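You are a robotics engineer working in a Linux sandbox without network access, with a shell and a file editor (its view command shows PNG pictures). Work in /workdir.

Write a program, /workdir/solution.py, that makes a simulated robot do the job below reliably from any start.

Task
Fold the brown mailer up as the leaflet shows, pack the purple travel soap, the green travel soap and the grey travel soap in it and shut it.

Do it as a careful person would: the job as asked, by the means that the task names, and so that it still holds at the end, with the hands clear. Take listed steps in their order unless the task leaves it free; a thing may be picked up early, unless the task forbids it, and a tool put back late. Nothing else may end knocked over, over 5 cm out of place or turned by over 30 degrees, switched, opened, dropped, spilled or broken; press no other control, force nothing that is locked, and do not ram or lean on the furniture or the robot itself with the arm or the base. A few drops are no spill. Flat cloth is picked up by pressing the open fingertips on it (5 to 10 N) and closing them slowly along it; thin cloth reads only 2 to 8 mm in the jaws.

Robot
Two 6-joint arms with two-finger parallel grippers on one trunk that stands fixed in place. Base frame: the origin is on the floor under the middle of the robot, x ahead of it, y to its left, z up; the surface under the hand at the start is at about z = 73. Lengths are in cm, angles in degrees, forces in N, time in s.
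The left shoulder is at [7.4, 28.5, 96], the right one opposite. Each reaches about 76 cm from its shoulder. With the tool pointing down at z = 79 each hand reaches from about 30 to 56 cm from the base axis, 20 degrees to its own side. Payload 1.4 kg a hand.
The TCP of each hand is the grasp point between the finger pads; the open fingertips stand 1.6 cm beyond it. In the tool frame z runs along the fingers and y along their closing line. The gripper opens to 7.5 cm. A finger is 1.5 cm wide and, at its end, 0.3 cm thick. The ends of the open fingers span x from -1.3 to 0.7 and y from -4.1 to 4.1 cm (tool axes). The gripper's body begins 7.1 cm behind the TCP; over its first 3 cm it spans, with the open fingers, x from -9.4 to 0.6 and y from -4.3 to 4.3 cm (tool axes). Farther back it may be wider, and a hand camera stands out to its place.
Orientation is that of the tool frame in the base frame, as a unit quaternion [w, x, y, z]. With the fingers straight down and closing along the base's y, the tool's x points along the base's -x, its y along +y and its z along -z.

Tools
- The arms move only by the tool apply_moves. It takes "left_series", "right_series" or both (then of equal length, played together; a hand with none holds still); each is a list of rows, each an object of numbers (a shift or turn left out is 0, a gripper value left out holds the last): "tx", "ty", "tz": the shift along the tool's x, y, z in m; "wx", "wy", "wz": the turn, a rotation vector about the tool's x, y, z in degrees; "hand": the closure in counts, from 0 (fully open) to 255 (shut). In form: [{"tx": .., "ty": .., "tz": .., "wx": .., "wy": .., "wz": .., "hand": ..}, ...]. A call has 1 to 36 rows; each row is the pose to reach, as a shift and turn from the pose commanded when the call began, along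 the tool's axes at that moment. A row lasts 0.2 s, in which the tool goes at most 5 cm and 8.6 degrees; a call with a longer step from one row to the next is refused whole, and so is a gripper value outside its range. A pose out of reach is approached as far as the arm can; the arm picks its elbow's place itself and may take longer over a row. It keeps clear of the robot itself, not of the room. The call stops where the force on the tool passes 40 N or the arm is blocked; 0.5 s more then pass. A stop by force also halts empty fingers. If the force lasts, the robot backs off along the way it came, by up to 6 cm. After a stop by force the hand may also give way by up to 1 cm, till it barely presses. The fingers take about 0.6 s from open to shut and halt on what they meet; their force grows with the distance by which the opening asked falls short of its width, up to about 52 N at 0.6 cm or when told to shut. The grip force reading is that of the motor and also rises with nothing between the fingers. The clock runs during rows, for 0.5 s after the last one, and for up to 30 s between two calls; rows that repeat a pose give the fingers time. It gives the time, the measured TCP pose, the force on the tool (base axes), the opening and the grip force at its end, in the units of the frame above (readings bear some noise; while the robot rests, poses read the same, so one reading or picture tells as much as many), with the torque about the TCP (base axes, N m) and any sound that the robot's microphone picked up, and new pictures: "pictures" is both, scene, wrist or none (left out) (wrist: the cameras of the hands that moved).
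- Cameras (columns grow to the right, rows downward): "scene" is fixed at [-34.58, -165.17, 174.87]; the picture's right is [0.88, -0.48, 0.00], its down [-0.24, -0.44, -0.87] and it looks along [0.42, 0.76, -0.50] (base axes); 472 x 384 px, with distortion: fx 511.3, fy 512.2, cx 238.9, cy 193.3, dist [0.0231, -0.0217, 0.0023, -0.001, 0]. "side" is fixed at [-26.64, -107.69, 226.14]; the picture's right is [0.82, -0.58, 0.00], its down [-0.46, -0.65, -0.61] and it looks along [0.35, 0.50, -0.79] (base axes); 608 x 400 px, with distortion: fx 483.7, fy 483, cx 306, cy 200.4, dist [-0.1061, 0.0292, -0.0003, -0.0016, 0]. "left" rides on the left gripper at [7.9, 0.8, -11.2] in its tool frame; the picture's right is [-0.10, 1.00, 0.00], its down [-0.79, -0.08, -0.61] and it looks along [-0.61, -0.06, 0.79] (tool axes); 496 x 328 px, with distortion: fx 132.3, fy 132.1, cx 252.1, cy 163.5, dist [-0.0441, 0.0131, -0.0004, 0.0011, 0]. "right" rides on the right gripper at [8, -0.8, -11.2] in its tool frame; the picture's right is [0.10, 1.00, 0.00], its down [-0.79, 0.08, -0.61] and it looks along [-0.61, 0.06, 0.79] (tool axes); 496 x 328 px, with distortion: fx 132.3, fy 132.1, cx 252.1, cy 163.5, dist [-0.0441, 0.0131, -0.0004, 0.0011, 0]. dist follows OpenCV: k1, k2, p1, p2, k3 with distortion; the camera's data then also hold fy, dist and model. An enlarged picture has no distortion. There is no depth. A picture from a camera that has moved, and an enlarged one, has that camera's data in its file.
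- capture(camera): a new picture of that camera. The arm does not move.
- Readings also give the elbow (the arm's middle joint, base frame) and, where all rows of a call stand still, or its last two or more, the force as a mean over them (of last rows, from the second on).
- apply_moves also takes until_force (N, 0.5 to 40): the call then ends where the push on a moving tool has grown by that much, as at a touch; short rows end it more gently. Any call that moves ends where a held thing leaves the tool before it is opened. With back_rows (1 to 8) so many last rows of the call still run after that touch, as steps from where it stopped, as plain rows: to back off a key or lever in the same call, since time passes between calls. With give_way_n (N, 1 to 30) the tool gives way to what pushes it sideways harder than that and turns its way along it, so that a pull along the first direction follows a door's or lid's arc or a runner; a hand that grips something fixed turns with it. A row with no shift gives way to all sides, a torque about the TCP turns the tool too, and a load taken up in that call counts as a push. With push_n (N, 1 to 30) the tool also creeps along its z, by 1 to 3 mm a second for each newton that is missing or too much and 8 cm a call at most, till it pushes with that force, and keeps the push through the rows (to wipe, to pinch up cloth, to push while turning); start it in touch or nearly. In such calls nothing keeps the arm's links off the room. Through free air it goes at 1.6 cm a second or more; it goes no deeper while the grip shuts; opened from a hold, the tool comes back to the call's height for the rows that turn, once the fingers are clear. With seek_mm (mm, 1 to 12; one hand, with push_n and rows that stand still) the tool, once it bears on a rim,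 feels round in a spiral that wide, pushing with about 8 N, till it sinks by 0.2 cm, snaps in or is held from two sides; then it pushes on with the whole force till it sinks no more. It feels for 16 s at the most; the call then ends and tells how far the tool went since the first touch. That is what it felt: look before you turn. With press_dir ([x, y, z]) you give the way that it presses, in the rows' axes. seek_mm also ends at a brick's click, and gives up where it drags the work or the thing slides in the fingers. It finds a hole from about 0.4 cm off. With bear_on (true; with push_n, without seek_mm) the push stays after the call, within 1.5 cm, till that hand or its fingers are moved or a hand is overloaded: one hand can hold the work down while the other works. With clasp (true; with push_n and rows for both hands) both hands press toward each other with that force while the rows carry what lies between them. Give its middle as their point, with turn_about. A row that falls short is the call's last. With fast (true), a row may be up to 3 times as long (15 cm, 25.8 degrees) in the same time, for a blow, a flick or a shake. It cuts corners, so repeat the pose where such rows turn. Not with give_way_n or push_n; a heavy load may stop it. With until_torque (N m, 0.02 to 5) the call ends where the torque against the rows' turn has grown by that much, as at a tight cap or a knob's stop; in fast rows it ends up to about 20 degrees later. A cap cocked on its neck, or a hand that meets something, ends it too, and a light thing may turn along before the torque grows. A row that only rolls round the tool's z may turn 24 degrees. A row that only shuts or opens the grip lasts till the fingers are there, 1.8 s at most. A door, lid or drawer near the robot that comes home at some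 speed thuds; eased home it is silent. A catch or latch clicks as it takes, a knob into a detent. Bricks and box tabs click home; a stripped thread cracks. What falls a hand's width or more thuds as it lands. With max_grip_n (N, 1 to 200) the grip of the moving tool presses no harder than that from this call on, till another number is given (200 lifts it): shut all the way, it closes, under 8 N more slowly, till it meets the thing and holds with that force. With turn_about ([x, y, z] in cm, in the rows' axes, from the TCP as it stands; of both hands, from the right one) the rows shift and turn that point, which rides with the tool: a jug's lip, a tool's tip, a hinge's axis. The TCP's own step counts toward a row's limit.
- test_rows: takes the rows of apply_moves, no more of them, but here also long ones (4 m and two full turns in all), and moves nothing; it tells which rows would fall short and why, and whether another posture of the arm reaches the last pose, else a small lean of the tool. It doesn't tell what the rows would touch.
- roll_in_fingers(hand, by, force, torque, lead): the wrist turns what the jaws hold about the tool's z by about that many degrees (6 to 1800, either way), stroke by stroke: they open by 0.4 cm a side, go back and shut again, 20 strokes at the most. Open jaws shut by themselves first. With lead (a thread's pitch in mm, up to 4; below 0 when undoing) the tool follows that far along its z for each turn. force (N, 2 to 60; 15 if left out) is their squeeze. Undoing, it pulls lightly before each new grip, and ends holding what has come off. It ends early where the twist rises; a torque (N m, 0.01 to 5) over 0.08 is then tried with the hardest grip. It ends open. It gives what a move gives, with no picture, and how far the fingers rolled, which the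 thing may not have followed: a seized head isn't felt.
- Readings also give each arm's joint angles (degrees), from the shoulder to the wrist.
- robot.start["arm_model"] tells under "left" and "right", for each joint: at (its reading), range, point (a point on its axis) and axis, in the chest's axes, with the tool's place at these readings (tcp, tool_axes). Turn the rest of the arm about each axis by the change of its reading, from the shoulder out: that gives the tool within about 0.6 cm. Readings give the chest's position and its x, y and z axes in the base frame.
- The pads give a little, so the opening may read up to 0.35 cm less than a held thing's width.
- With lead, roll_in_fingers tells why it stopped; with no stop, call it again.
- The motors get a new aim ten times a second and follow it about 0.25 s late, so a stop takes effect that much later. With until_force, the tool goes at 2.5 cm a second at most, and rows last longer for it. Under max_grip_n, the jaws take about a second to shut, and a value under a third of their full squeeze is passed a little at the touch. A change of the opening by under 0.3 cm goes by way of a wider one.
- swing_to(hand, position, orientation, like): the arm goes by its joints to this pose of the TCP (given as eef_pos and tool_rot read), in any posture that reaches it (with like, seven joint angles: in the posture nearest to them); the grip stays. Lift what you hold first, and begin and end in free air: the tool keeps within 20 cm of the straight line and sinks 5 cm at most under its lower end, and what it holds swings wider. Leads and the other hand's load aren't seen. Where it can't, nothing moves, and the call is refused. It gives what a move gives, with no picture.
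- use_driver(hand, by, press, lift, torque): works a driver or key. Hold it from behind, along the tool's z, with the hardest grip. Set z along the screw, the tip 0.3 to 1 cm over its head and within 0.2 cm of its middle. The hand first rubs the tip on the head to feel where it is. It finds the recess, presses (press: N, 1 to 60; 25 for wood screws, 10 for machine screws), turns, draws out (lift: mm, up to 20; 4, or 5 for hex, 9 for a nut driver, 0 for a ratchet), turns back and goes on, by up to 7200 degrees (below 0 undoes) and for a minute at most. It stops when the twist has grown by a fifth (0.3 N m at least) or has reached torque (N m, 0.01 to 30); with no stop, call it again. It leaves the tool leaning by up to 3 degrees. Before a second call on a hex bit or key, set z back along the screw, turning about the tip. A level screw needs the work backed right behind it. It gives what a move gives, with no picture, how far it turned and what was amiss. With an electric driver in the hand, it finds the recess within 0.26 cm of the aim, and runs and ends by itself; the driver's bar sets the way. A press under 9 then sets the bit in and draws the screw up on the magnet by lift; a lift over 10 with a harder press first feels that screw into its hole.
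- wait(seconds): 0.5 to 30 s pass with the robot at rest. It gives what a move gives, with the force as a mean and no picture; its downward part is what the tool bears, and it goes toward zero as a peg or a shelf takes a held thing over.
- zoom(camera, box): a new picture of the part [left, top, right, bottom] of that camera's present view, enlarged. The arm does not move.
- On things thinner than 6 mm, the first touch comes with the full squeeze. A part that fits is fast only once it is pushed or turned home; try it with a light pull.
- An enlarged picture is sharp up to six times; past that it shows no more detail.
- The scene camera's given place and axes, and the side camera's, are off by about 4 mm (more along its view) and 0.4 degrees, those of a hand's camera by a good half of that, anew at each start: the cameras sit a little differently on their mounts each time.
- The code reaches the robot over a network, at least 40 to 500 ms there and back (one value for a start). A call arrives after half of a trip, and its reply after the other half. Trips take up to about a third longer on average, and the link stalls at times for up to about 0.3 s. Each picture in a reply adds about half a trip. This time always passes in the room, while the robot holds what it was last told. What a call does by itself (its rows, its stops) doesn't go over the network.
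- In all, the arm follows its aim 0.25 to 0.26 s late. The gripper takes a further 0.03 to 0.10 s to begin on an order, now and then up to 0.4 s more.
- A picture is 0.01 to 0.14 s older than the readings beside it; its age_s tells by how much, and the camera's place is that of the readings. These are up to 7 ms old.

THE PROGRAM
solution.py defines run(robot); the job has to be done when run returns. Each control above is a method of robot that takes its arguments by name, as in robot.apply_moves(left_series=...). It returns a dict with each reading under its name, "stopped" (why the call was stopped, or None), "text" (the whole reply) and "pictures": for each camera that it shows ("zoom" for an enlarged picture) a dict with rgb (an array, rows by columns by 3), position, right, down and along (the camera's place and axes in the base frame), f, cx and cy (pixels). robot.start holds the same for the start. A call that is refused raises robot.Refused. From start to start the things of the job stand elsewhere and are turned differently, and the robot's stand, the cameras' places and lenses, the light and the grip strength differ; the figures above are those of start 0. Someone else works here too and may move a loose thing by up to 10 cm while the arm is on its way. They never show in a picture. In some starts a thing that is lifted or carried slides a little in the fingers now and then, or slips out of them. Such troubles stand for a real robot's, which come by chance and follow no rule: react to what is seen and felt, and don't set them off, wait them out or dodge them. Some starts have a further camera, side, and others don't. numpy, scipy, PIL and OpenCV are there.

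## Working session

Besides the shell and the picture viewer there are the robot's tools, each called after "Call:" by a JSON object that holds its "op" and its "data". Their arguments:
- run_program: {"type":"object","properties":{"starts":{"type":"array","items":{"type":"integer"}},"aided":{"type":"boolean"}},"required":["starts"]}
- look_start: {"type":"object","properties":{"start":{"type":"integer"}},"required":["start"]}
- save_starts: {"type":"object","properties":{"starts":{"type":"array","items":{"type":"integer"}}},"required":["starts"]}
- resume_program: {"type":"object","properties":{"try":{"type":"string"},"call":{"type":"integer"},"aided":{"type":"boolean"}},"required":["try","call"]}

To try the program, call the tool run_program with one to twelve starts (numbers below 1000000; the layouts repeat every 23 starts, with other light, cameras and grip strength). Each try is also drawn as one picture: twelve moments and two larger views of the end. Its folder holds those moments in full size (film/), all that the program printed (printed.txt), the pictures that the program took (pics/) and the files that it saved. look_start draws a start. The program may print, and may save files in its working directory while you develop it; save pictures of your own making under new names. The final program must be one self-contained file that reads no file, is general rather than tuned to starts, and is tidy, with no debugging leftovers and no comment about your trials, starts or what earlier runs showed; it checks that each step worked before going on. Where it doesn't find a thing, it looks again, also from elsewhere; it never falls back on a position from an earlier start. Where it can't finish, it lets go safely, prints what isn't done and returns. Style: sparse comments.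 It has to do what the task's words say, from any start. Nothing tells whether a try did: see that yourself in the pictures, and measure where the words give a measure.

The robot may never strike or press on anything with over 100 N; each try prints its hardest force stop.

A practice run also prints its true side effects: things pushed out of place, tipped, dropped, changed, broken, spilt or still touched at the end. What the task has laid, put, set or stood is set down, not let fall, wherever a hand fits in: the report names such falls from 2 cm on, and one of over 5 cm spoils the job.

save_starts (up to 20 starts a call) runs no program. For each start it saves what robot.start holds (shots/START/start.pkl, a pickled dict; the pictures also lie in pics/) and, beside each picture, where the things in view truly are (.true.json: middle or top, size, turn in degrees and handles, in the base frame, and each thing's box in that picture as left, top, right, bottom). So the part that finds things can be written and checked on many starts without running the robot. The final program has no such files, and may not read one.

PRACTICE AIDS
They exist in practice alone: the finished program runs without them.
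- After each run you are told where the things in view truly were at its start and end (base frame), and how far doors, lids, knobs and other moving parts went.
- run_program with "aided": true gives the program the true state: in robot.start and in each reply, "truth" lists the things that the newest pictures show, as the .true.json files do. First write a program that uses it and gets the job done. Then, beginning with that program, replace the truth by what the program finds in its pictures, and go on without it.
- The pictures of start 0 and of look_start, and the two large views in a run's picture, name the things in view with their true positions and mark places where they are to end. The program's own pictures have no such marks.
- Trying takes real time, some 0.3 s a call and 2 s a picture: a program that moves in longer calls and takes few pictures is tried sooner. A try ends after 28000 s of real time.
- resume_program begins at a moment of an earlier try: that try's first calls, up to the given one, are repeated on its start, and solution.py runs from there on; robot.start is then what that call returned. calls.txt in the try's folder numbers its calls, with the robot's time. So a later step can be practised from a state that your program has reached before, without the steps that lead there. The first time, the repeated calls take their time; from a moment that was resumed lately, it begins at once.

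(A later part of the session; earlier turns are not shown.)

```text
truly, at the end (base frame, cm): brown mailer middle [39.0, 0.9, 73.1], turned -91.0 degrees; travel soap middle [39.1, 0.2, 74.2], turned 88.0 degrees; brown mailer inside top [39.4, 0.9, 73.3], turned -91.0 degrees; travel soap middle [39.2, 0.5, 76.0], turned -92.0 degrees; travel soap middle [39.3, 1.0, 77.8], turned 87.0 degrees; brown mailer left wall top middle [39.3, 10.9, 80.5], turned to 90.1 degrees (shut 90.0, open 0.0); brown mailer right wall top middle [38.7, -9.1, 80.4], turned to 92.3 degrees (shut 90.0, open 0.0); brown mailer left front ear middle [36.2, 11.0, 76.7], turned to 89.5 degrees (shut 90.0, open 0.0); brown mailer left outer wall middle [39.3, 11.2, 76.8], turned to 89.6 degrees (shut 90.0, open 0.0); brown mailer left inner wall middle [39.2, 10.5, 76.9], turned to 89.4 degrees (shut 90.0, open 0.0); brown mailer left lid wing middle [39.5, 10.1, 77.5], turned to 90.1 degrees (shut 90.0, open 0.0); brown mailer right outer wall middle [38.7, -9.5, 76.8], turned to 89.6 degrees (shut 90.0, open 0.0); brown mailer right lid wing middle [39.0, -8.4, 77.5], turned to 89.2 degrees (shut 90.0, open 0.0); brown mailer right inner wall middle [38.7, -8.8, 76.8], turned to 87.1 degrees (shut 90.0, open 0.0); brown mailer left back ear middle [42.2, 10.8, 76.6], turned to 89.5 degrees (shut 90.0, open 0.0); brown mailer right back ear middle [41.7, -9.2, 76.6], turned to 89.5 degrees (shut 90.0, open 0.0)
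truly, parts that move: brown mailer left front ear turns from 90 (shut) to 0 (open) degrees: -0 at the start, -14.4 to 163.3 on the way, 89.5 at the end; brown mailer right outer wall turns from 90 (shut) to 0 (open) degrees: -0 at the start, -0 to 90.3 on the way, 89.6 at the end; brown mailer right wall top turns from 90 (shut) to 0 (open) degrees: 0 at the start, 0 to 99.3 on the way, 92.3 at the end; brown mailer front wall turns from 90 (shut) to 0 (open) degrees: -0 at the start, -0 to 142.1 on the way, 89.2 at the end; brown mailer right front ear turns from 90 (shut) to 0 (open) degrees: -0 at the start, -14.4 to 156.9 on the way, 89.5 at the end; brown mailer right back ear turns from 90 (shut) to 0 (open) degrees: 0 at the start, -14.6 to 138 on the way, 89.5 at the end; brown mailer right inner wall turns from 90 (shut) to 0 (open) degrees: 0 at the start, 0 to 107.6 on the way, 87.1 at the end; brown mailer back wall turns from 90 (shut) to 0 (open) degrees: -0 at the start, -0.5 to 142.2 on the way, 90.9 at the end
The mailer is folded, packed and shut.

start 162: the program ran to its end; ended at 887 s after 473 calls; force stops 0; side effects: none; picture: runs/119_start162/film.png
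truly, at the start (base frame, cm): brown mailer middle [44.7, -7.1, 73.1], turned -124.0 degrees; travel soap middle [38.0, 18.4, 73.9], turned 53.0 degrees; brown mailer inside top [45.0, -7.4, 73.3], turned -124.0 degrees; travel soap middle [36.5, 32.5, 73.9], turned -165.0 degrees; travel soap middle [32.0, -52.4, 73.9], turned 110.0 degrees; brown mailer right outer wall middle [36.9, -18.8, 73.1], turned to -0.0 degrees (shut 90.0, open 0.0); brown mailer right front ear middle [30.4, -12.5, 73.1], turned to -0.0 degrees (shut 90.0, open 0.0); brown mailer right wall top middle [34.7, -22.1, 73.1], turned to 0.0 degrees (shut 90.0, open 0.0); brown mailer right inner wall middle [32.5, -25.3, 73.1], turned to 0.0 degrees (shut 90.0, open 0.0); brown mailer left front ear middle [44.2, 8.1, 73.1], turned to -0.0 degrees (shut 90.0, open 0.0); brown mailer right back ear middle [45.2, -22.4, 73.1], turned to 0.0 degrees (shut 90.0, open 0.0); brown mailer front wall middle [37.2, -2.1, 73.1], turned to -0.0 degrees (shut 90.0, open 0.0); brown mailer back wall middle [52.2, -12.2, 73.1], turned to -0.0 degrees (shut 90.0, open 0.0); brown mailer left outer wall middle [52.5, 4.5, 73.1], turned to -0.0 degrees (shut 90.0, open 0.0); brown mailer right lid wing middle [52.9, -27.0, 73.1], turned to 0.0 degrees (shut 90.0, open 0.0); brown mailer left wall top middle [54.7, 7.8, 73.1], turned to 0.0 degrees (shut 90.0, open 0.0)
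truly, at the end (base frame, cm): brown mailer middle [39.3, 1.3, 73.1], turned -91.0 degrees; travel soap middle [39.6, 1.2, 76.0], turned -91.0 degrees; brown mailer inside top [39.7, 1.3, 73.3], turned -91.0 degrees; travel soap middle [39.6, 1.0, 74.2], turned 91.0 degrees; travel soap middle [39.7, 1.0, 77.8], turned -91.0 degrees; brown mailer left wall top middle [39.5, 11.4, 80.5], turned to 90.2 degrees (shut 90.0, open 0.0); brown mailer right wall top middle [39.2, -8.7, 80.4], turned to 92.2 degrees (shut 90.0, open 0.0); brown mailer left front ear middle [36.4, 11.4, 76.7], turned to 89.5 degrees (shut 90.0, open 0.0); brown mailer left outer wall middle [39.5, 11.7, 76.8], turned to 89.6 degrees (shut 90.0, open 0.0); brown mailer left inner wall middle [39.5, 11.0, 76.9], turned to 89.2 degrees (shut 90.0, open 0.0); brown mailer left lid wing middle [39.7, 10.5, 77.5], turned to 90.3 degrees (shut 90.0, open 0.0); brown mailer right front ear middle [36.1, -8.6, 76.7], turned to 89.5 degrees (shut 90.0, open 0.0); brown mailer right outer wall middle [39.2, -9.0, 76.8], turned to 89.6 degrees (shut 90.0, open 0.0); brown mailer left back ear middle [42.4, 11.3, 76.6], turned to 89.5 degrees (shut 90.0, open 0.0); brown mailer right inner wall middle [39.2, -8.3, 76.8], turned to 87.2 degrees (shut 90.0, open 0.0); brown mailer right lid wing middle [39.4, -7.8, 77.5], turned to 92.3 degrees (shut 90.0, open 0.0)
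truly, parts that move: brown mailer right outer wall turns from 90 (shut) to 0 (open) degrees: -0 at the start, -0 to 90.3 on the way, 89.6 at the end; brown mailer right front ear turns from 90 (shut) to 0 (open) degrees: -0 at the start, -14.8 to 156.3 on the way, 89.5 at the end; brown mailer right wall top turns from 90 (shut) to 0 (open) degrees: 0 at the start, 0 to 99.5 on the way, 92.2 at the end; brown mailer right inner wall turns from 90 (shut) to 0 (open) degrees: 0 at the start, 0 to 106.8 on the way, 87.2 at the end; brown mailer left front ear turns from 90 (shut) to 0 (open) degrees: -0 at the start, -14.8 to 160.7 on the way, 89.5 at the end; brown mailer right back ear turns from 90 (shut) to 0 (open) degrees: 0 at the start, -11.4 to 140.3 on the way, 89.5 at the end; brown mailer front wall turns from 90 (shut) to 0 (open) degrees: -0 at the start, -0 to 142.3 on the way, 89.2 at the end; brown mailer back wall turns from 90 (shut) to 0 (open) degrees: -0 at the start, -0.5 to 140.7 on the way, 90.9 at the end
The mailer is folded, packed and shut.

start 163: the program ran to its end; ended at 1023 s after 541 calls; force stops 0; side effects: none; picture: runs/119_start163/film.png
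truly, at the start (base frame, cm): brown mailer middle [44.7, -3.4, 73.1], turned -68.0 degrees; travel soap middle [43.9, 37.7, 73.9], turned 100.0 degrees; brown mailer inside top [45.0, -3.3, 73.3], turned -68.0 degrees; travel soap middle [62.9, 32.3, 73.9], turned -14.0 degrees; travel soap middle [44.5, -38.7, 73.9], turned -51.0 degrees; brown mailer right front ear middle [41.0, -18.2, 73.1], turned to -0.0 degrees (shut 90.0, open 0.0); brown mailer front wall middle [36.3, -6.7, 73.1], turned to -0.0 degrees (shut 90.0, open 0.0); brown mailer right outer wall middle [49.8, -16.4, 73.1], turned to -0.0 degrees (shut 90.0, open 0.0); brown mailer right wall top middle [51.3, -20.1, 73.1], turned to 0.0 degrees (shut 90.0, open 0.0); brown mailer right inner wall middle [52.8, -23.8, 73.1], turned to 0.0 degrees (shut 90.0, open 0.0); brown mailer left inner wall middle [36.6, 16.9, 73.1], turned to 0.0 degrees (shut 90.0, open 0.0); brown mailer left wall top middle [38.0, 13.3, 73.1], turned to 0.0 degrees (shut 90.0, open 0.0); brown mailer left front ear middle [31.8, 4.8, 73.1], turned to -0.0 degrees (shut 90.0, open 0.0); brown mailer left outer wall middle [39.5, 9.6, 73.1], turned to -0.0 degrees (shut 90.0, open 0.0); brown mailer right back ear middle [57.5, -11.6, 73.1], turned to 0.0 degrees (shut 90.0, open 0.0); brown mailer back wall middle [53.1, -0.1, 73.1], turned to -0.0 degrees (shut 90.0, open 0.0)
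truly, at the end (base frame, cm): brown mailer middle [39.9, 0.5, 73.1], turned -91.0 degrees; travel soap middle [40.0, 0.3, 74.2], turned -93.0 degrees; brown mailer inside top [40.3, 0.5, 73.3], turned -91.0 degrees; travel soap middle [40.0, 0.2, 76.0], turned -92.0 degrees; travel soap middle [40.2, 0.7, 77.8], turned 87.0 degrees; brown mailer left wall top middle [40.1, 10.5, 80.5], turned to 88.2 degrees (shut 90.0, open 0.0); brown mailer right wall top middle [39.6, -9.5, 80.5], turned to 89.2 degrees (shut 90.0, open 0.0); brown mailer left front ear middle [37.1, 10.6, 76.7], turned to 89.5 degrees (shut 90.0, open 0.0); brown mailer left outer wall middle [40.1, 10.9, 76.8], turned to 89.6 degrees (shut 90.0, open 0.0); brown mailer right front ear middle [36.6, -9.4, 76.7], turned to 89.5 degrees (shut 90.0, open 0.0); brown mailer right outer wall middle [39.6, -9.8, 76.8], turned to 89.6 degrees (shut 90.0, open 0.0); brown mailer left inner wall middle [40.1, 10.2, 76.9], turned to 91.3 degrees (shut 90.0, open 0.0); brown mailer left lid wing middle [40.3, 9.8, 77.5], turned to 89.2 degrees (shut 90.0, open 0.0); brown mailer right inner wall middle [39.6, -9.1, 76.9], turned to 90.2 degrees (shut 90.0, open 0.0); brown mailer right lid wing middle [39.9, -8.6, 77.5], turned to 91.2 degrees (shut 90.0, open 0.0); brown mailer right back ear middle [42.6, -9.6, 76.6], turned to 89.5 degrees (shut 90.0, open 0.0)
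truly, parts that move: brown mailer right front ear turns from 90 (shut) to 0 (open) degrees: -0 at the start, -18.9 to 153.6 on the way, 89.5 at the end; brown mailer front wall turns from 90 (shut) to 0 (open) degrees: -0 at the start, -0 to 143.5 on the way, 89.2 at the end; brown mailer right outer wall turns from 90 (shut) to 0 (open) degrees: -0 at the start, -0 to 90.4 on the way, 89.6 at the end; brown mailer right wall top turns from 90 (shut) to 0 (open) degrees: 0 at the start, -0.1 to 90.9 on the way, 89.2 at the end; brown mailer right inner wall turns from 90 (shut) to 0 (open) degrees: 0 at the start, -0.1 to 111.1 on the way, 90.2 at the end; brown mailer left inner wall turns from 90 (shut) to 0 (open) degrees: 0 at the start, -0.1 to 113.8 on the way, 91.3 at the end; brown mailer left wall top turns from 90 (shut) to 0 (open) degrees: 0 at the start, 0 to 89.8 on the way, 88.2 at the end; brown mailer left front ear turns from 90 (shut) to 0 (open) degrees: -0 at the start, -18.9 to 161.6 on the way, 89.5 at the end
The mailer is folded, packed and shut.

start 164: the program ran to its end; ended at 944 s after 500 calls; force stops 0; side effects: none; picture: runs/119_start164/film.png
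truly, at the start (base frame, cm): brown mailer middle [47.1, -7.4, 73.1], turned -113.0 degrees; travel soap middle [41.1, 27.5, 73.9], turned -109.0 degrees; brown mailer inside top [47.4, -7.6, 73.3], turned -113.0 degrees; travel soap middle [62.4, 40.4, 73.9], turned -146.0 degrees; travel soap middle [47.1, -32.7, 73.9], turned 88.0 degrees; brown mailer right front ear middle [34.0, -15.4, 73.1], turned to -0.0 degrees (shut 90.0, open 0.0); brown mailer front wall middle [38.7, -3.9, 73.1], turned to -0.0 degrees (shut 90.0, open 0.0); brown mailer left front ear middle [43.7, 7.5, 73.1], turned to -0.0 degrees (shut 90.0, open 0.0); brown mailer right outer wall middle [41.6, -20.3, 73.1], turned to -0.0 degrees (shut 90.0, open 0.0); brown mailer right wall top middle [40.1, -24.0, 73.1], turned to 0.0 degrees (shut 90.0, open 0.0); brown mailer right inner wall middle [38.6, -27.6, 73.1], turned to 0.0 degrees (shut 90.0, open 0.0); brown mailer left wall top middle [54.0, 9.2, 73.1], turned to 0.0 degrees (shut 90.0, open 0.0); brown mailer left inner wall middle [55.5, 12.8, 73.1], turned to 0.0 degrees (shut 90.0, open 0.0); brown mailer left outer wall middle [52.5, 5.5, 73.1], turned to -0.0 degrees (shut 90.0, open 0.0); brown mailer right back ear middle [50.5, -22.3, 73.1], turned to 0.0 degrees (shut 90.0, open 0.0); brown mailer back wall middle [55.4, -10.9, 73.1], turned to -0.0 degrees (shut 90.0, open 0.0)
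truly, at the end (base frame, cm): brown mailer middle [40.1, 0.6, 73.1], turned -92.0 degrees; travel soap middle [40.6, 0.6, 74.2], turned 88.0 degrees; brown mailer inside top [40.5, 0.6, 73.3], turned -92.0 degrees; travel soap middle [40.5, 0.2, 76.0], turned 87.0 degrees; travel soap middle [40.4, 0.5, 77.8], turned -92.0 degrees; brown mailer left wall top middle [40.5, 10.6, 80.4], turned to 91.6 degrees (shut 90.0, open 0.0); brown mailer right wall top middle [39.7, -9.4, 80.4], turned to 91.6 degrees (shut 90.0, open 0.0); brown mailer left front ear middle [37.4, 10.7, 76.7], turned to 89.5 degrees (shut 90.0, open 0.0); brown mailer left outer wall middle [40.5, 10.9, 76.8], turned to 89.6 degrees (shut 90.0, open 0.0); brown mailer left lid wing middle [40.7, 9.8, 77.5], turned to 89.2 degrees (shut 90.0, open 0.0); brown mailer left inner wall middle [40.5, 10.2, 76.8], turned to 87.8 degrees (shut 90.0, open 0.0); brown mailer right front ear middle [36.7, -9.3, 76.7], turned to 89.5 degrees (shut 90.0, open 0.0); brown mailer right outer wall middle [39.7, -9.8, 76.8], turned to 89.6 degrees (shut 90.0, open 0.0); brown mailer left back ear middle [43.4, 10.5, 76.6], turned to 89.5 degrees (shut 90.0, open 0.0); brown mailer right inner wall middle [39.7, -9.1, 76.8], turned to 87.9 degrees (shut 90.0, open 0.0); brown mailer right lid wing middle [40.0, -8.6, 77.5], turned to 89.9 degrees (shut 90.0, open 0.0)
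truly, parts that move: brown mailer right front ear turns from 90 (shut) to 0 (open) degrees: -0 at the start, -17.8 to 156.3 on the way, 89.5 at the end; brown mailer front wall turns from 90 (shut) to 0 (open) degrees: -0 at the start, -0 to 143.1 on the way, 89.2 at the end; brown mailer left front ear turns from 90 (shut) to 0 (open) degrees: -0 at the start, -17.8 to 154.7 on the way, 89.5 at the end; brown mailer right outer wall turns from 90 (shut) to 0 (open) degrees: -0 at the start, -0 to 90.3 on the way, 89.6 at the end; brown mailer right wall top turns from 90 (shut) to 0 (open) degrees: 0 at the start, -0.1 to 99.5 on the way, 91.6 at the end; brown mailer right inner wall turns from 90 (shut) to 0 (open) degrees: 0 at the start, 0 to 104.1 on the way, 87.9 at the end; brown mailer left wall top turns from 90 (shut) to 0 (open) degrees: 0 at the start, -0.1 to 93 on the way, 91.6 at the end; brown mailer left inner wall turns from 90 (shut) to 0 (open) degrees: 0 at the start, 0 to 102.6 on the way, 87.8 at the end
The mailer is folded, packed and shut.

start 165: the program ran to its end; ended at 1073 s after 509 calls; force stops 0; side effects: none; picture: runs/119_start165/film.png
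truly, at the start (base frame, cm): brown mailer middle [42.1, 16.4, 73.1], turned -100.0 degrees; travel soap middle [38.0, 44.9, 73.9], turned -6.0 degrees; brown mailer inside top [42.5, 16.4, 73.3], turned -100.0 degrees; travel soap middle [58.0, 42.5, 73.9], turned 116.0 degrees; travel soap middle [48.3, -30.1, 73.9], turned -9.0 degrees; brown mailer right front ear middle [31.1, 5.8, 73.1], turned to -0.0 degrees (shut 90.0, open 0.0); brown mailer right wall top middle [38.9, -1.3, 73.1], turned to 0.0 degrees (shut 90.0, open 0.0); brown mailer right inner wall middle [38.2, -5.1, 73.1], turned to 0.0 degrees (shut 90.0, open 0.0); brown mailer right outer wall middle [39.6, 2.7, 73.1], turned to -0.0 degrees (shut 90.0, open 0.0); brown mailer left front ear middle [35.6, 30.2, 73.1], turned to -0.0 degrees (shut 90.0, open 0.0); brown mailer front wall middle [33.2, 18.1, 73.1], turned to -0.0 degrees (shut 90.0, open 0.0); brown mailer left outer wall middle [44.6, 30.2, 73.1], turned to -0.0 degrees (shut 90.0, open 0.0); brown mailer left wall top middle [45.3, 34.1, 73.1], turned to 0.0 degrees (shut 90.0, open 0.0); brown mailer left inner wall middle [46.0, 38.0, 73.1], turned to 0.0 degrees (shut 90.0, open 0.0); brown mailer right back ear middle [48.7, 2.7, 73.1], turned to 0.0 degrees (shut 90.0, open 0.0); brown mailer left back ear middle [53.1, 27.1, 73.1], turned to 0.0 degrees (shut 90.0, open 0.0)
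truly, at the end (base frame, cm): brown mailer middle [39.7, 0.2, 73.1], turned -92.0 degrees; travel soap middle [40.1, 0.1, 74.2], turned -93.0 degrees; brown mailer inside top [40.1, 0.2, 73.3], turned -92.0 degrees; travel soap middle [40.1, -0.1, 76.0], turned 88.0 degrees; travel soap middle [40.0, 0.3, 77.8], turned 87.0 degrees; brown mailer left wall top middle [40.1, 10.2, 80.4], turned to 90.8 degrees (shut 90.0, open 0.0); brown mailer right wall top middle [39.3, -9.8, 80.4], turned to 92.7 degrees (shut 90.0, open 0.0); brown mailer left front ear middle [37.0, 10.3, 76.7], turned to 89.5 degrees (shut 90.0, open 0.0); brown mailer left outer wall middle [40.1, 10.6, 76.8], turned to 89.6 degrees (shut 90.0, open 0.0); brown mailer left lid wing middle [40.3, 9.4, 77.5], turned to 89.2 degrees (shut 90.0, open 0.0); brown mailer left inner wall middle [40.1, 9.9, 76.8], turned to 88.6 degrees (shut 90.0, open 0.0); brown mailer right front ear middle [36.2, -9.7, 76.7], turned to 89.5 degrees (shut 90.0, open 0.0); brown mailer right outer wall middle [39.3, -10.1, 76.8], turned to 89.6 degrees (shut 90.0, open 0.0); brown mailer left back ear middle [43.0, 10.1, 76.6], turned to 89.5 degrees (shut 90.0, open 0.0); brown mailer right lid wing middle [39.5, -9.0, 77.5], turned to 89.3 degrees (shut 90.0, open 0.0); brown mailer right inner wall middle [39.3, -9.4, 76.8], turned to 86.8 degrees (shut 90.0, open 0.0)
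truly, parts that move: brown mailer right front ear turns from 90 (shut) to 0 (open) degrees: -0 at the start, -19.2 to 159.5 on the way, 89.5 at the end; brown mailer right wall top turns from 90 (shut) to 0 (open) degrees: 0 at the start, 0 to 99.4 on the way, 92.7 at the end; brown mailer right inner wall turns from 90 (shut) to 0 (open) degrees: 0 at the start, 0 to 109.4 on the way, 86.8 at the end; brown mailer right outer wall turns from 90 (shut) to 0 (open) degrees: -0 at the start, -0 to 90.3 on the way, 89.6 at the end; brown mailer left front ear turns from 90 (shut) to 0 (open) degrees: -0 at the start, -19.2 to 158.6 on the way, 89.5 at the end; brown mailer front wall turns from 90 (shut) to 0 (open) degrees: -0 at the start, -0 to 143.5 on the way, 89.2 at the end; brown mailer left outer wall turns from 90 (shut) to 0 (open) degrees: -0 at the start, -0 to 90.3 on the way, 89.6 at the end; brown mailer left wall top turns from 90 (shut) to 0 (open) degrees: 0 at the start, 0 to 92.4 on the way, 90.8 at the end
The mailer is folded, packed and shut.

start 166: the program ran to its end; ended at 978 s after 511 calls; force stops 0; side effects: none; picture: runs/119_start166/film.png
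truly, at the start (base frame, cm): brown mailer middle [42.7, -13.4, 73.1], turned -103.0 degrees; travel soap middle [48.0, 31.2, 73.9], turned 173.0 degrees; brown mailer inside top [43.1, -13.5, 73.3], turned -103.0 degrees; travel soap middle [33.2, 17.8, 73.9], turned 83.0 degrees; travel soap middle [48.5, -58.7, 73.9], turned 58.0 degrees; brown mailer right wall top middle [38.5, -30.9, 73.1], turned to 0.0 degrees (shut 90.0, open 0.0); brown mailer right inner wall middle [37.6, -34.7, 73.1], turned to 0.0 degrees (shut 90.0, open 0.0); brown mailer right outer wall middle [39.4, -27.0, 73.1], turned to -0.0 degrees (shut 90.0, open 0.0); brown mailer left front ear middle [36.9, 0.8, 73.1], turned to -0.0 degrees (shut 90.0, open 0.0); brown mailer right back ear middle [48.5, -27.5, 73.1], turned to 0.0 degrees (shut 90.0, open 0.0); brown mailer right front ear middle [31.1, -23.3, 73.1], turned to -0.0 degrees (shut 90.0, open 0.0); brown mailer left wall top middle [46.9, 4.1, 73.1], turned to 0.0 degrees (shut 90.0, open 0.0); brown mailer left outer wall middle [46.0, 0.2, 73.1], turned to -0.0 degrees (shut 90.0, open 0.0); brown mailer left inner wall middle [47.8, 7.9, 73.1], turned to 0.0 degrees (shut 90.0, open 0.0); brown mailer front wall middle [33.9, -11.3, 73.1], turned to -0.0 degrees (shut 90.0, open 0.0); brown mailer right lid wing middle [57.3, -29.1, 73.1], turned to 0.0 degrees (shut 90.0, open 0.0)
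truly, at the end (base frame, cm): brown mailer middle [40.0, 1.4, 73.1], turned -91.0 degrees; travel soap middle [40.0, 1.2, 74.2], turned 89.0 degrees; brown mailer inside top [40.4, 1.4, 73.3], turned -91.0 degrees; travel soap middle [40.0, 1.2, 76.0], turned -92.0 degrees; travel soap middle [40.4, 0.8, 77.8], turned -92.0 degrees; brown mailer left wall top middle [40.2, 11.4, 80.5], turned to 88.5 degrees (shut 90.0, open 0.0); brown mailer right wall top middle [39.7, -8.6, 80.5], turned to 89.5 degrees (shut 90.0, open 0.0); brown mailer left front ear middle [37.2, 11.5, 76.7], turned to 89.5 degrees (shut 90.0, open 0.0); brown mailer left outer wall middle [40.2, 11.8, 76.8], turned to 89.6 degrees (shut 90.0, open 0.0); brown mailer left inner wall middle [40.2, 11.1, 76.9], turned to 90.9 degrees (shut 90.0, open 0.0); brown mailer left lid wing middle [40.4, 10.6, 77.5], turned to 89.2 degrees (shut 90.0, open 0.0); brown mailer right front ear middle [36.7, -8.5, 76.7], turned to 89.5 degrees (shut 90.0, open 0.0); brown mailer right outer wall middle [39.7, -8.9, 76.8], turned to 89.6 degrees (shut 90.0, open 0.0); brown mailer right inner wall middle [39.7, -8.2, 76.9], turned to 89.9 degrees (shut 90.0, open 0.0); brown mailer right lid wing middle [40.0, -7.8, 77.5], turned to 89.2 degrees (shut 90.0, open 0.0); brown mailer left back ear middle [43.2, 11.4, 76.6], turned to 89.5 degrees (shut 90.0, open 0.0)
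truly, parts that move: brown mailer right wall top turns from 90 (shut) to 0 (open) degrees: 0 at the start, -0.1 to 91 on the way, 89.5 at the end; brown mailer right inner wall turns from 90 (shut) to 0 (open) degrees: 0 at the start, -0.1 to 110.2 on the way, 89.9 at the end; brown mailer right outer wall turns from 90 (shut) to 0 (open) degrees: -0 at the start, -0.1 to 90.3 on the way, 89.6 at the end; brown mailer left front ear turns from 90 (shut) to 0 (open) degrees: -0 at the start, -12.9 to 167.3 on the way, 89.5 at the end; brown mailer right back ear turns from 90 (shut) to 0 (open) degrees: 0 at the start, -8.1 to 136.7 on the way, 89.5 at the end; brown mailer right front ear turns from 90 (shut) to 0 (open) degrees: -0 at the start, -12.9 to 147.9 on the way, 89.5 at the end; brown mailer left wall top turns from 90 (shut) to 0 (open) degrees: 0 at the start, -0.1 to 90 on the way, 88.5 at the end; brown mailer left outer wall turns from 90 (shut) to 0 (open) degrees: -0 at the start, -0 to 90.4 on the way, 89.6 at the end
The mailer is folded, packed and shut.

start 176: the program ran to its end; ended at 1011 s after 521 calls; force stops 0; side effects: none; picture: runs/119_start176/film.png
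truly, at the start (base frame, cm): brown mailer middle [46.5, 14.8, 73.1], turned -125.0 degrees; travel soap middle [34.0, 35.4, 73.9], turned 109.0 degrees; brown mailer inside top [46.8, 14.5, 73.3], turned -125.0 degrees; travel soap middle [52.8, 43.6, 73.9], turned 165.0 degrees; travel soap middle [57.6, -22.9, 73.9], turned -29.0 degrees; brown mailer right inner wall middle [33.8, -3.1, 73.1], turned to 0.0 degrees (shut 90.0, open 0.0); brown mailer right wall top middle [36.1, 0.1, 73.1], turned to 0.0 degrees (shut 90.0, open 0.0); brown mailer right outer wall middle [38.4, 3.3, 73.1], turned to -0.0 degrees (shut 90.0, open 0.0); brown mailer right front ear middle [32.0, 9.8, 73.1], turned to -0.0 degrees (shut 90.0, open 0.0); brown mailer left front ear middle [46.3, 30.0, 73.1], turned to -0.0 degrees (shut 90.0, open 0.0); brown mailer front wall middle [39.1, 20.0, 73.1], turned to -0.0 degrees (shut 90.0, open 0.0); brown mailer right back ear middle [46.6, -0.5, 73.1], turned to 0.0 degrees (shut 90.0, open 0.0); brown mailer left outer wall middle [54.5, 26.2, 73.1], turned to -0.0 degrees (shut 90.0, open 0.0); brown mailer left wall top middle [56.8, 29.5, 73.1], turned to 0.0 degrees (shut 90.0, open 0.0); brown mailer left inner wall middle [59.1, 32.7, 73.1], turned to 0.0 degrees (shut 90.0, open 0.0); brown mailer right lid wing middle [54.2, -5.3, 73.1], turned to 0.0 degrees (shut 90.0, open 0.0)
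truly, at the end (base frame, cm): brown mailer middle [40.1, 0.5, 73.1], turned -92.0 degrees; travel soap middle [40.5, 0.3, 74.2], turned -91.0 degrees; brown mailer inside top [40.5, 0.5, 73.3], turned -92.0 degrees; travel soap middle [40.3, 0.0, 76.0], turned 91.0 degrees; travel soap middle [40.1, 0.7, 77.8], turned 88.0 degrees; brown mailer left wall top middle [40.5, 10.5, 80.4], turned to 91.0 degrees (shut 90.0, open 0.0); brown mailer right wall top middle [39.8, -9.5, 80.4], turned to 92.6 degrees (shut 90.0, open 0.0); brown mailer left front ear middle [37.5, 10.6, 76.7], turned to 89.5 degrees (shut 90.0, open 0.0); brown mailer left outer wall middle [40.5, 10.8, 76.8], turned to 89.6 degrees (shut 90.0, open 0.0); brown mailer left lid wing middle [40.7, 9.7, 77.5], turned to 89.2 degrees (shut 90.0, open 0.0); brown mailer left inner wall middle [40.5, 10.1, 76.8], turned to 88.5 degrees (shut 90.0, open 0.0); brown mailer right front ear middle [36.7, -9.4, 76.7], turned to 89.5 degrees (shut 90.0, open 0.0); brown mailer right outer wall middle [39.7, -9.9, 76.8], turned to 89.6 degrees (shut 90.0, open 0.0); brown mailer left back ear middle [43.5, 10.4, 76.6], turned to 89.5 degrees (shut 90.0, open 0.0); brown mailer right inner wall middle [39.8, -9.1, 76.8], turned to 86.9 degrees (shut 90.0, open 0.0); brown mailer right lid wing middle [40.0, -8.6, 77.5], turned to 92.1 degrees (shut 90.0, open 0.0)
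truly, parts that move: brown mailer right inner wall turns from 90 (shut) to 0 (open) degrees: 0 at the start, -0.1 to 103.7 on the way, 86.9 at the end; brown mailer right wall top turns from 90 (shut) to 0 (open) degrees: 0 at the start, -0.1 to 99.3 on the way, 92.6 at the end; brown mailer right outer wall turns from 90 (shut) to 0 (open) degrees: -0 at the start, -0 to 90.6 on the way, 89.6 at the end; brown mailer right front ear turns from 90 (shut) to 0 (open) degrees: -0 at the start, -17 to 160.6 on the way, 89.5 at the end; brown mailer left front ear turns from 90 (shut) to 0 (open) degrees: -0 at the start, -17 to 165.6 on the way, 89.5 at the end; brown mailer front wall turns from 90 (shut) to 0 (open) degrees: -0 at the start, -0 to 142.8 on the way, 89.2 at the end; brown mailer right back ear turns from 90 (shut) to 0 (open) degrees: 0 at the start, -10.2 to 143.4 on the way, 89.5 at the end; brown mailer left outer wall turns from 90 (shut) to 0 (open) degrees: -0 at the start, -0.5 to 90.3 on the way, 89.6 at the end
The mailer is folded, packed and shut.
```

View /workdir/runs/119_start157/film.png

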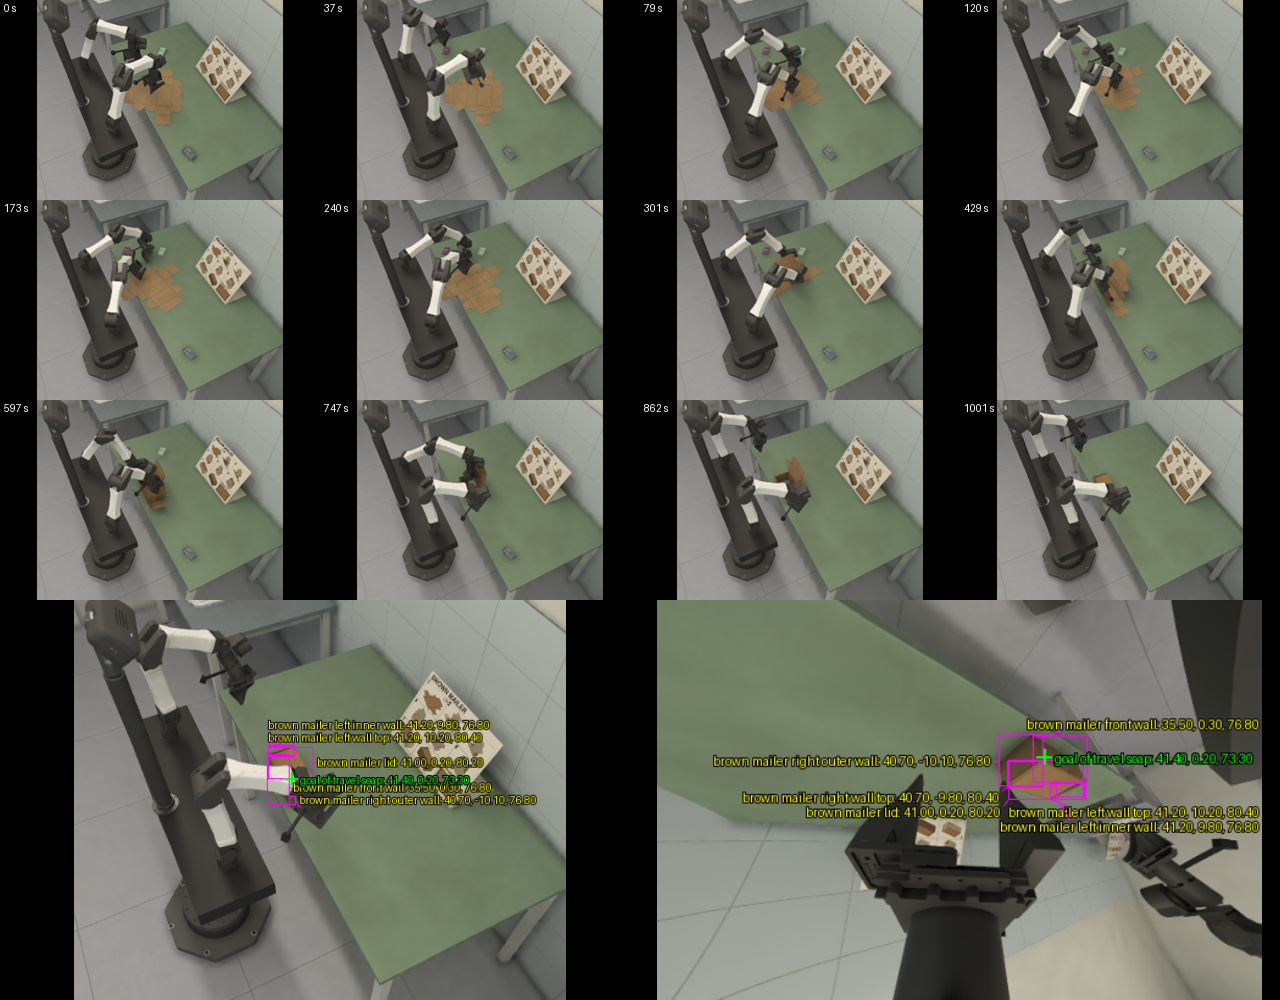

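```bash
cd /workdir && cmp solution.py good_119.py && echo same; grep -n "#" solution.py | head -20; grep -n '"""' solution.py | grep -i "trial\|start [0-9]\|run [0-9]\|earlier\|practice\|truth" ; grep -c "truth" solution.py; cat runs/119_start*/printed.txt | sort | uniq -c
```

```text
same
175:# The blank in its own frame: x to the right, y towards the lid, z up from the table.
303:# Ranges of log(red / green), log(blue / green) and log(green), each less that of the table.
0
     12 The mailer is folded, packed and shut.
```

Call:
{"op": "run_program", "data": {"starts": [167,168,169,170,171,172,173,174,175,177,178]}}

```text
start 167: the program ran to its end; ended at 965 s after 519 calls; force stops 0; side effects: none; picture: runs/120_start167/film.png
truly, at the start (base frame, cm): brown mailer middle [31.8, -6.9, 73.1], turned -60.0 degrees; travel soap middle [32.8, 30.8, 73.9], turned -119.0 degrees; brown mailer inside top [32.2, -6.7, 73.3], turned -60.0 degrees; travel soap middle [57.7, 23.6, 73.9], turned 84.0 degrees; travel soap middle [32.2, -39.4, 73.9], turned -110.0 degrees; brown mailer right wall top middle [40.8, -22.5, 73.1], turned to 0.0 degrees (shut 90.0, open 0.0); brown mailer right outer wall middle [38.8, -19.1, 73.1], turned to -0.0 degrees (shut 90.0, open 0.0); brown mailer right inner wall middle [42.7, -26.0, 73.1], turned to 0.0 degrees (shut 90.0, open 0.0); brown mailer left lid wing middle [41.4, 12.3, 73.1], turned to 0.0 degrees (shut 90.0, open 0.0); brown mailer right front ear middle [30.3, -22.1, 73.1], turned to -0.0 degrees (shut 90.0, open 0.0); brown mailer left back ear middle [33.4, 8.2, 73.1], turned to 0.0 degrees (shut 90.0, open 0.0); brown mailer right back ear middle [45.7, -13.3, 73.1], turned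 to 0.0 degrees (shut 90.0, open 0.0); brown mailer left wall top middle [22.9, 8.7, 73.1], turned to 0.0 degrees (shut 90.0, open 0.0); brown mailer left inner wall middle [21.0, 12.1, 73.1], turned to 0.0 degrees (shut 90.0, open 0.0); brown mailer left outer wall middle [24.9, 5.2, 73.1], turned to -0.0 degrees (shut 90.0, open 0.0); brown mailer front wall middle [24.0, -11.4, 73.1], turned to -0.0 degrees (shut 90.0, open 0.0)
truly, at the end (base frame, cm): brown mailer middle [40.5, 0.8, 73.1], turned -92.0 degrees; brown mailer inside top [40.9, 0.7, 73.3], turned -92.0 degrees; travel soap middle [40.7, 0.7, 76.0], turned -92.0 degrees; travel soap middle [40.6, 0.4, 77.8], turned 87.0 degrees; brown mailer left wall top middle [40.8, 10.8, 80.5], turned to 88.3 degrees (shut 90.0, open 0.0); brown mailer right wall top middle [40.2, -9.3, 80.5], turned to 89.6 degrees (shut 90.0, open 0.0); brown mailer left front ear middle [37.8, 10.9, 76.7], turned to 89.5 degrees (shut 90.0, open 0.0); brown mailer left outer wall middle [40.9, 11.1, 76.8], turned to 89.6 degrees (shut 90.0, open 0.0); brown mailer right front ear middle [37.1, -9.1, 76.7], turned to 89.5 degrees (shut 90.0, open 0.0); brown mailer right outer wall middle [40.2, -9.6, 76.8], turned to 89.6 degrees (shut 90.0, open 0.0); brown mailer left lid wing middle [41.0, 10.0, 77.5], turned to 89.2 degrees (shut 90.0, open 0.0); brown mailer left inner wall middle [40.8, 10.4, 76.9], turned to 91.1 degrees (shut 90.0, open 0.0); brown mailer right inner wall middle [40.2, -8.9, 76.9], turned to 89.9 degrees (shut 90.0, open 0.0); brown mailer right lid wing middle [40.4, -8.4, 77.5], turned to 90.6 degrees (shut 90.0, open 0.0); brown mailer left back ear middle [43.8, 10.7, 76.6], turned to 89.5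 degrees (shut 90.0, open 0.0); brown mailer right back ear middle [43.1, -9.3, 76.6], turned to 89.5 degrees (shut 90.0, open 0.0)
truly, parts that move: brown mailer right wall top turns from 90 (shut) to 0 (open) degrees: 0 at the start, 0 to 91.3 on the way, 89.6 at the end; brown mailer right outer wall turns from 90 (shut) to 0 (open) degrees: -0 at the start, -0.1 to 90.3 on the way, 89.6 at the end; brown mailer right inner wall turns from 90 (shut) to 0 (open) degrees: 0 at the start, 0 to 108 on the way, 89.9 at the end; brown mailer left lid wing turns from 90 (shut) to 0 (open) degrees: 0 at the start, -2 to 168.6 on the way, 89.2 at the end; brown mailer right front ear turns from 90 (shut) to 0 (open) degrees: -0 at the start, -18.1 to 153.5 on the way, 89.5 at the end; brown mailer left back ear turns from 90 (shut) to 0 (open) degrees: 0 at the start, -9.7 to 144.8 on the way, 89.5 at the end; brown mailer right back ear turns from 90 (shut) to 0 (open) degrees: 0 at the start, -9.7 to 153.3 on the way, 89.5 at the end; brown mailer left wall top turns from 90 (shut) to 0 (open) degrees: 0 at the start, 0 to 90.1 on the way, 88.3 at the end
The mailer is folded, packed and shut.

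start 168: the program ran to its end; ended at 931 s after 488 calls; force stops 0; side effects: none; picture: runs/120_start168/film.png
truly, at the start (base frame, cm): brown mailer middle [36.1, 13.6, 73.1], turned -116.0 degrees; travel soap middle [38.6, 44.9, 73.9], turned 48.0 degrees; brown mailer inside top [36.5, 13.5, 73.3], turned -116.0 degrees; travel soap middle [60.2, 44.7, 73.9], turned -12.0 degrees; travel soap middle [41.9, -21.0, 73.9], turned -179.0 degrees; brown mailer right wall top middle [28.4, -2.6, 73.1], turned to 0.0 degrees (shut 90.0, open 0.0); brown mailer right inner wall middle [26.7, -6.1, 73.1], turned to 0.0 degrees (shut 90.0, open 0.0); brown mailer right outer wall middle [30.1, 1.0, 73.1], turned to -0.0 degrees (shut 90.0, open 0.0); brown mailer left front ear middle [33.4, 28.7, 73.1], turned to -0.0 degrees (shut 90.0, open 0.0); brown mailer right front ear middle [22.7, 6.3, 73.1], turned to -0.0 degrees (shut 90.0, open 0.0); brown mailer right back ear middle [38.8, -1.4, 73.1], turned to 0.0 degrees (shut 90.0, open 0.0); brown mailer left wall top middle [43.9, 29.9, 73.1], turned to 0.0 degrees (shut 90.0, open 0.0); brown mailer left inner wall middle [45.6, 33.4, 73.1], turned to 0.0 degrees (shut 90.0, open 0.0); brown mailer left outer wall middle [42.2, 26.3, 73.1], turned to -0.0 degrees (shut 90.0, open 0.0); brown mailer front wall middle [28.0, 17.5, 73.1], turned to -0.0 degrees (shut 90.0, open 0.0); brown mailer right lid wing middle [47.1, -4.8, 73.1], turned to 0.0 degrees (shut 90.0, open 0.0)
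truly, at the end (base frame, cm): brown mailer middle [40.9, 0.3, 73.1], turned -93.0 degrees; travel soap middle [41.0, -0.1, 74.2], turned -91.0 degrees; brown mailer inside top [41.3, 0.3, 73.3], turned -93.0 degrees; travel soap middle [40.9, -0.4, 76.0], turned -92.0 degrees; travel soap middle [41.3, 0.6, 77.8], turned -92.0 degrees; brown mailer left wall top middle [41.4, 10.3, 80.4], turned to 92.3 degrees (shut 90.0, open 0.0); brown mailer right wall top middle [40.4, -9.7, 80.4], turned to 92.1 degrees (shut 90.0, open 0.0); brown mailer left front ear middle [38.3, 10.5, 76.7], turned to 89.5 degrees (shut 90.0, open 0.0); brown mailer left outer wall middle [41.4, 10.6, 76.8], turned to 89.6 degrees (shut 90.0, open 0.0); brown mailer left lid wing middle [41.5, 9.5, 77.5], turned to 89.2 degrees (shut 90.0, open 0.0); brown mailer left inner wall middle [41.3, 9.9, 76.8], turned to 87.2 degrees (shut 90.0, open 0.0); brown mailer right front ear middle [37.3, -9.5, 76.7], turned to 89.5 degrees (shut 90.0, open 0.0); brown mailer right outer wall middle [40.4, -10.0, 76.8], turned to 89.6 degrees (shut 90.0, open 0.0); brown mailer left back ear middle [44.3, 10.2, 76.6], turned to 89.5 degrees (shut 90.0, open 0.0); brown mailer right lid wing middle [40.7, -8.9, 77.5], turned to 89.2 degrees (shut 90.0, open 0.0); brown mailer right inner wall middle [40.4, -9.3, 76.8], turned to 87.3 degrees (shut 90.0, open 0.0)
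truly, parts that move: brown mailer right wall top turns from 90 (shut) to 0 (open) degrees: 0 at the start, -0.1 to 99.2 on the way, 92.1 at the end; brown mailer right inner wall turns from 90 (shut) to 0 (open) degrees: 0 at the start, 0 to 109.8 on the way, 87.3 at the end; brown mailer right outer wall turns from 90 (shut) to 0 (open) degrees: -0 at the start, -0 to 90.3 on the way, 89.6 at the end; brown mailer left front ear turns from 90 (shut) to 0 (open) degrees: -0 at the start, -16.8 to 158.1 on the way, 89.5 at the end; brown mailer right front ear turns from 90 (shut) to 0 (open) degrees: -0 at the start, -16.8 to 150.4 on the way, 89.5 at the end; brown mailer right back ear turns from 90 (shut) to 0 (open) degrees: 0 at the start, -7.7 to 142.9 on the way, 89.5 at the end; brown mailer left wall top turns from 90 (shut) to 0 (open) degrees: 0 at the start, -0.1 to 93.9 on the way, 92.3 at the end; brown mailer left inner wall turns from 90 (shut) to 0 (open) degrees: 0 at the start, 0 to 110.2 on the way, 87.2 at the end
The mailer is folded, packed and shut.

start 169: the program ran to its end; ended at 978 s after 495 calls; force stops 0; side effects: none; picture: runs/120_start169/film.png
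truly, at the start (base frame, cm): brown mailer middle [39.2, 22.5, 73.1], turned 149.0 degrees; travel soap middle [34.0, 54.7, 73.9], turned 35.0 degrees; brown mailer inside top [39.0, 22.1, 73.3], turned 149.0 degrees; travel soap middle [61.8, 48.5, 73.9], turned 179.0 degrees; travel soap middle [52.6, -21.4, 73.9], turned -73.0 degrees; brown mailer tuck flap middle [25.7, -0.3, 73.1], turned to -0.0 degrees (shut 90.0, open 0.0); brown mailer lid middle [30.0, 7.1, 73.1], turned to -0.0 degrees (shut 90.0, open 0.0); brown mailer right lid wing middle [19.8, 13.2, 73.1], turned to 0.0 degrees (shut 90.0, open 0.0); brown mailer back wall middle [34.6, 14.7, 73.1], turned to -0.0 degrees (shut 90.0, open 0.0); brown mailer left lid wing middle [40.3, 1.0, 73.1], turned to 0.0 degrees (shut 90.0, open 0.0); brown mailer right back ear middle [24.0, 21.2, 73.1], turned to 0.0 degrees (shut 90.0, open 0.0); brown mailer right front ear middle [33.1, 36.5, 73.1], turned to -0.0 degrees (shut 90.0, open 0.0); brown mailer left back ear middle [45.3, 8.5, 73.1], turned to 0.0 degrees (shut 90.0, open 0.0); brown mailer right outer wall middle [27.2, 29.6, 73.1], turned to -0.0 degrees (shut 90.0, open 0.0); brown mailer right wall top middle [23.7, 31.7, 73.1], turned to -0.0 degrees (shut 90.0, open 0.0); brown mailer right inner wall middle [20.4, 33.7, 73.1], turned to -0.0 degrees (shut 90.0, open 0.0)
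truly, at the end (base frame, cm): brown mailer middle [39.5, 0.7, 73.1], turned -92.0 degrees; travel soap middle [39.9, 0.7, 74.2], turned -91.0 degrees; brown mailer inside top [39.9, 0.7, 73.3], turned -92.0 degrees; travel soap middle [39.9, 0.2, 76.0], turned 92.0 degrees; travel soap middle [40.1, 0.9, 77.8], turned 89.0 degrees; brown mailer left wall top middle [39.8, 10.7, 80.4], turned to 90.8 degrees (shut 90.0, open 0.0); brown mailer left front ear middle [36.7, 10.8, 76.7], turned to 89.5 degrees (shut 90.0, open 0.0); brown mailer right wall top middle [39.2, -9.3, 80.4], turned to 92.1 degrees (shut 90.0, open 0.0); brown mailer left outer wall middle [39.8, 11.0, 76.8], turned to 89.6 degrees (shut 90.0, open 0.0); brown mailer left lid wing middle [40.0, 9.9, 77.5], turned to 89.2 degrees (shut 90.0, open 0.0); brown mailer left inner wall middle [39.7, 10.3, 76.8], turned to 88.6 degrees (shut 90.0, open 0.0); brown mailer right front ear middle [36.2, -9.3, 76.7], turned to 89.5 degrees (shut 90.0, open 0.0); brown mailer left back ear middle [42.7, 10.6, 76.6], turned to 89.5 degrees (shut 90.0, open 0.0); brown mailer right outer wall middle [39.2, -9.7, 76.8], turned to 89.6 degrees (shut 90.0, open 0.0); brown mailer right inner wall middle [39.2, -9.0, 76.8], turned to 87.3 degrees (shut 90.0, open 0.0); brown mailer right lid wing middle [39.5, -8.5, 77.5], turned to 90.2 degrees (shut 90.0, open 0.0)
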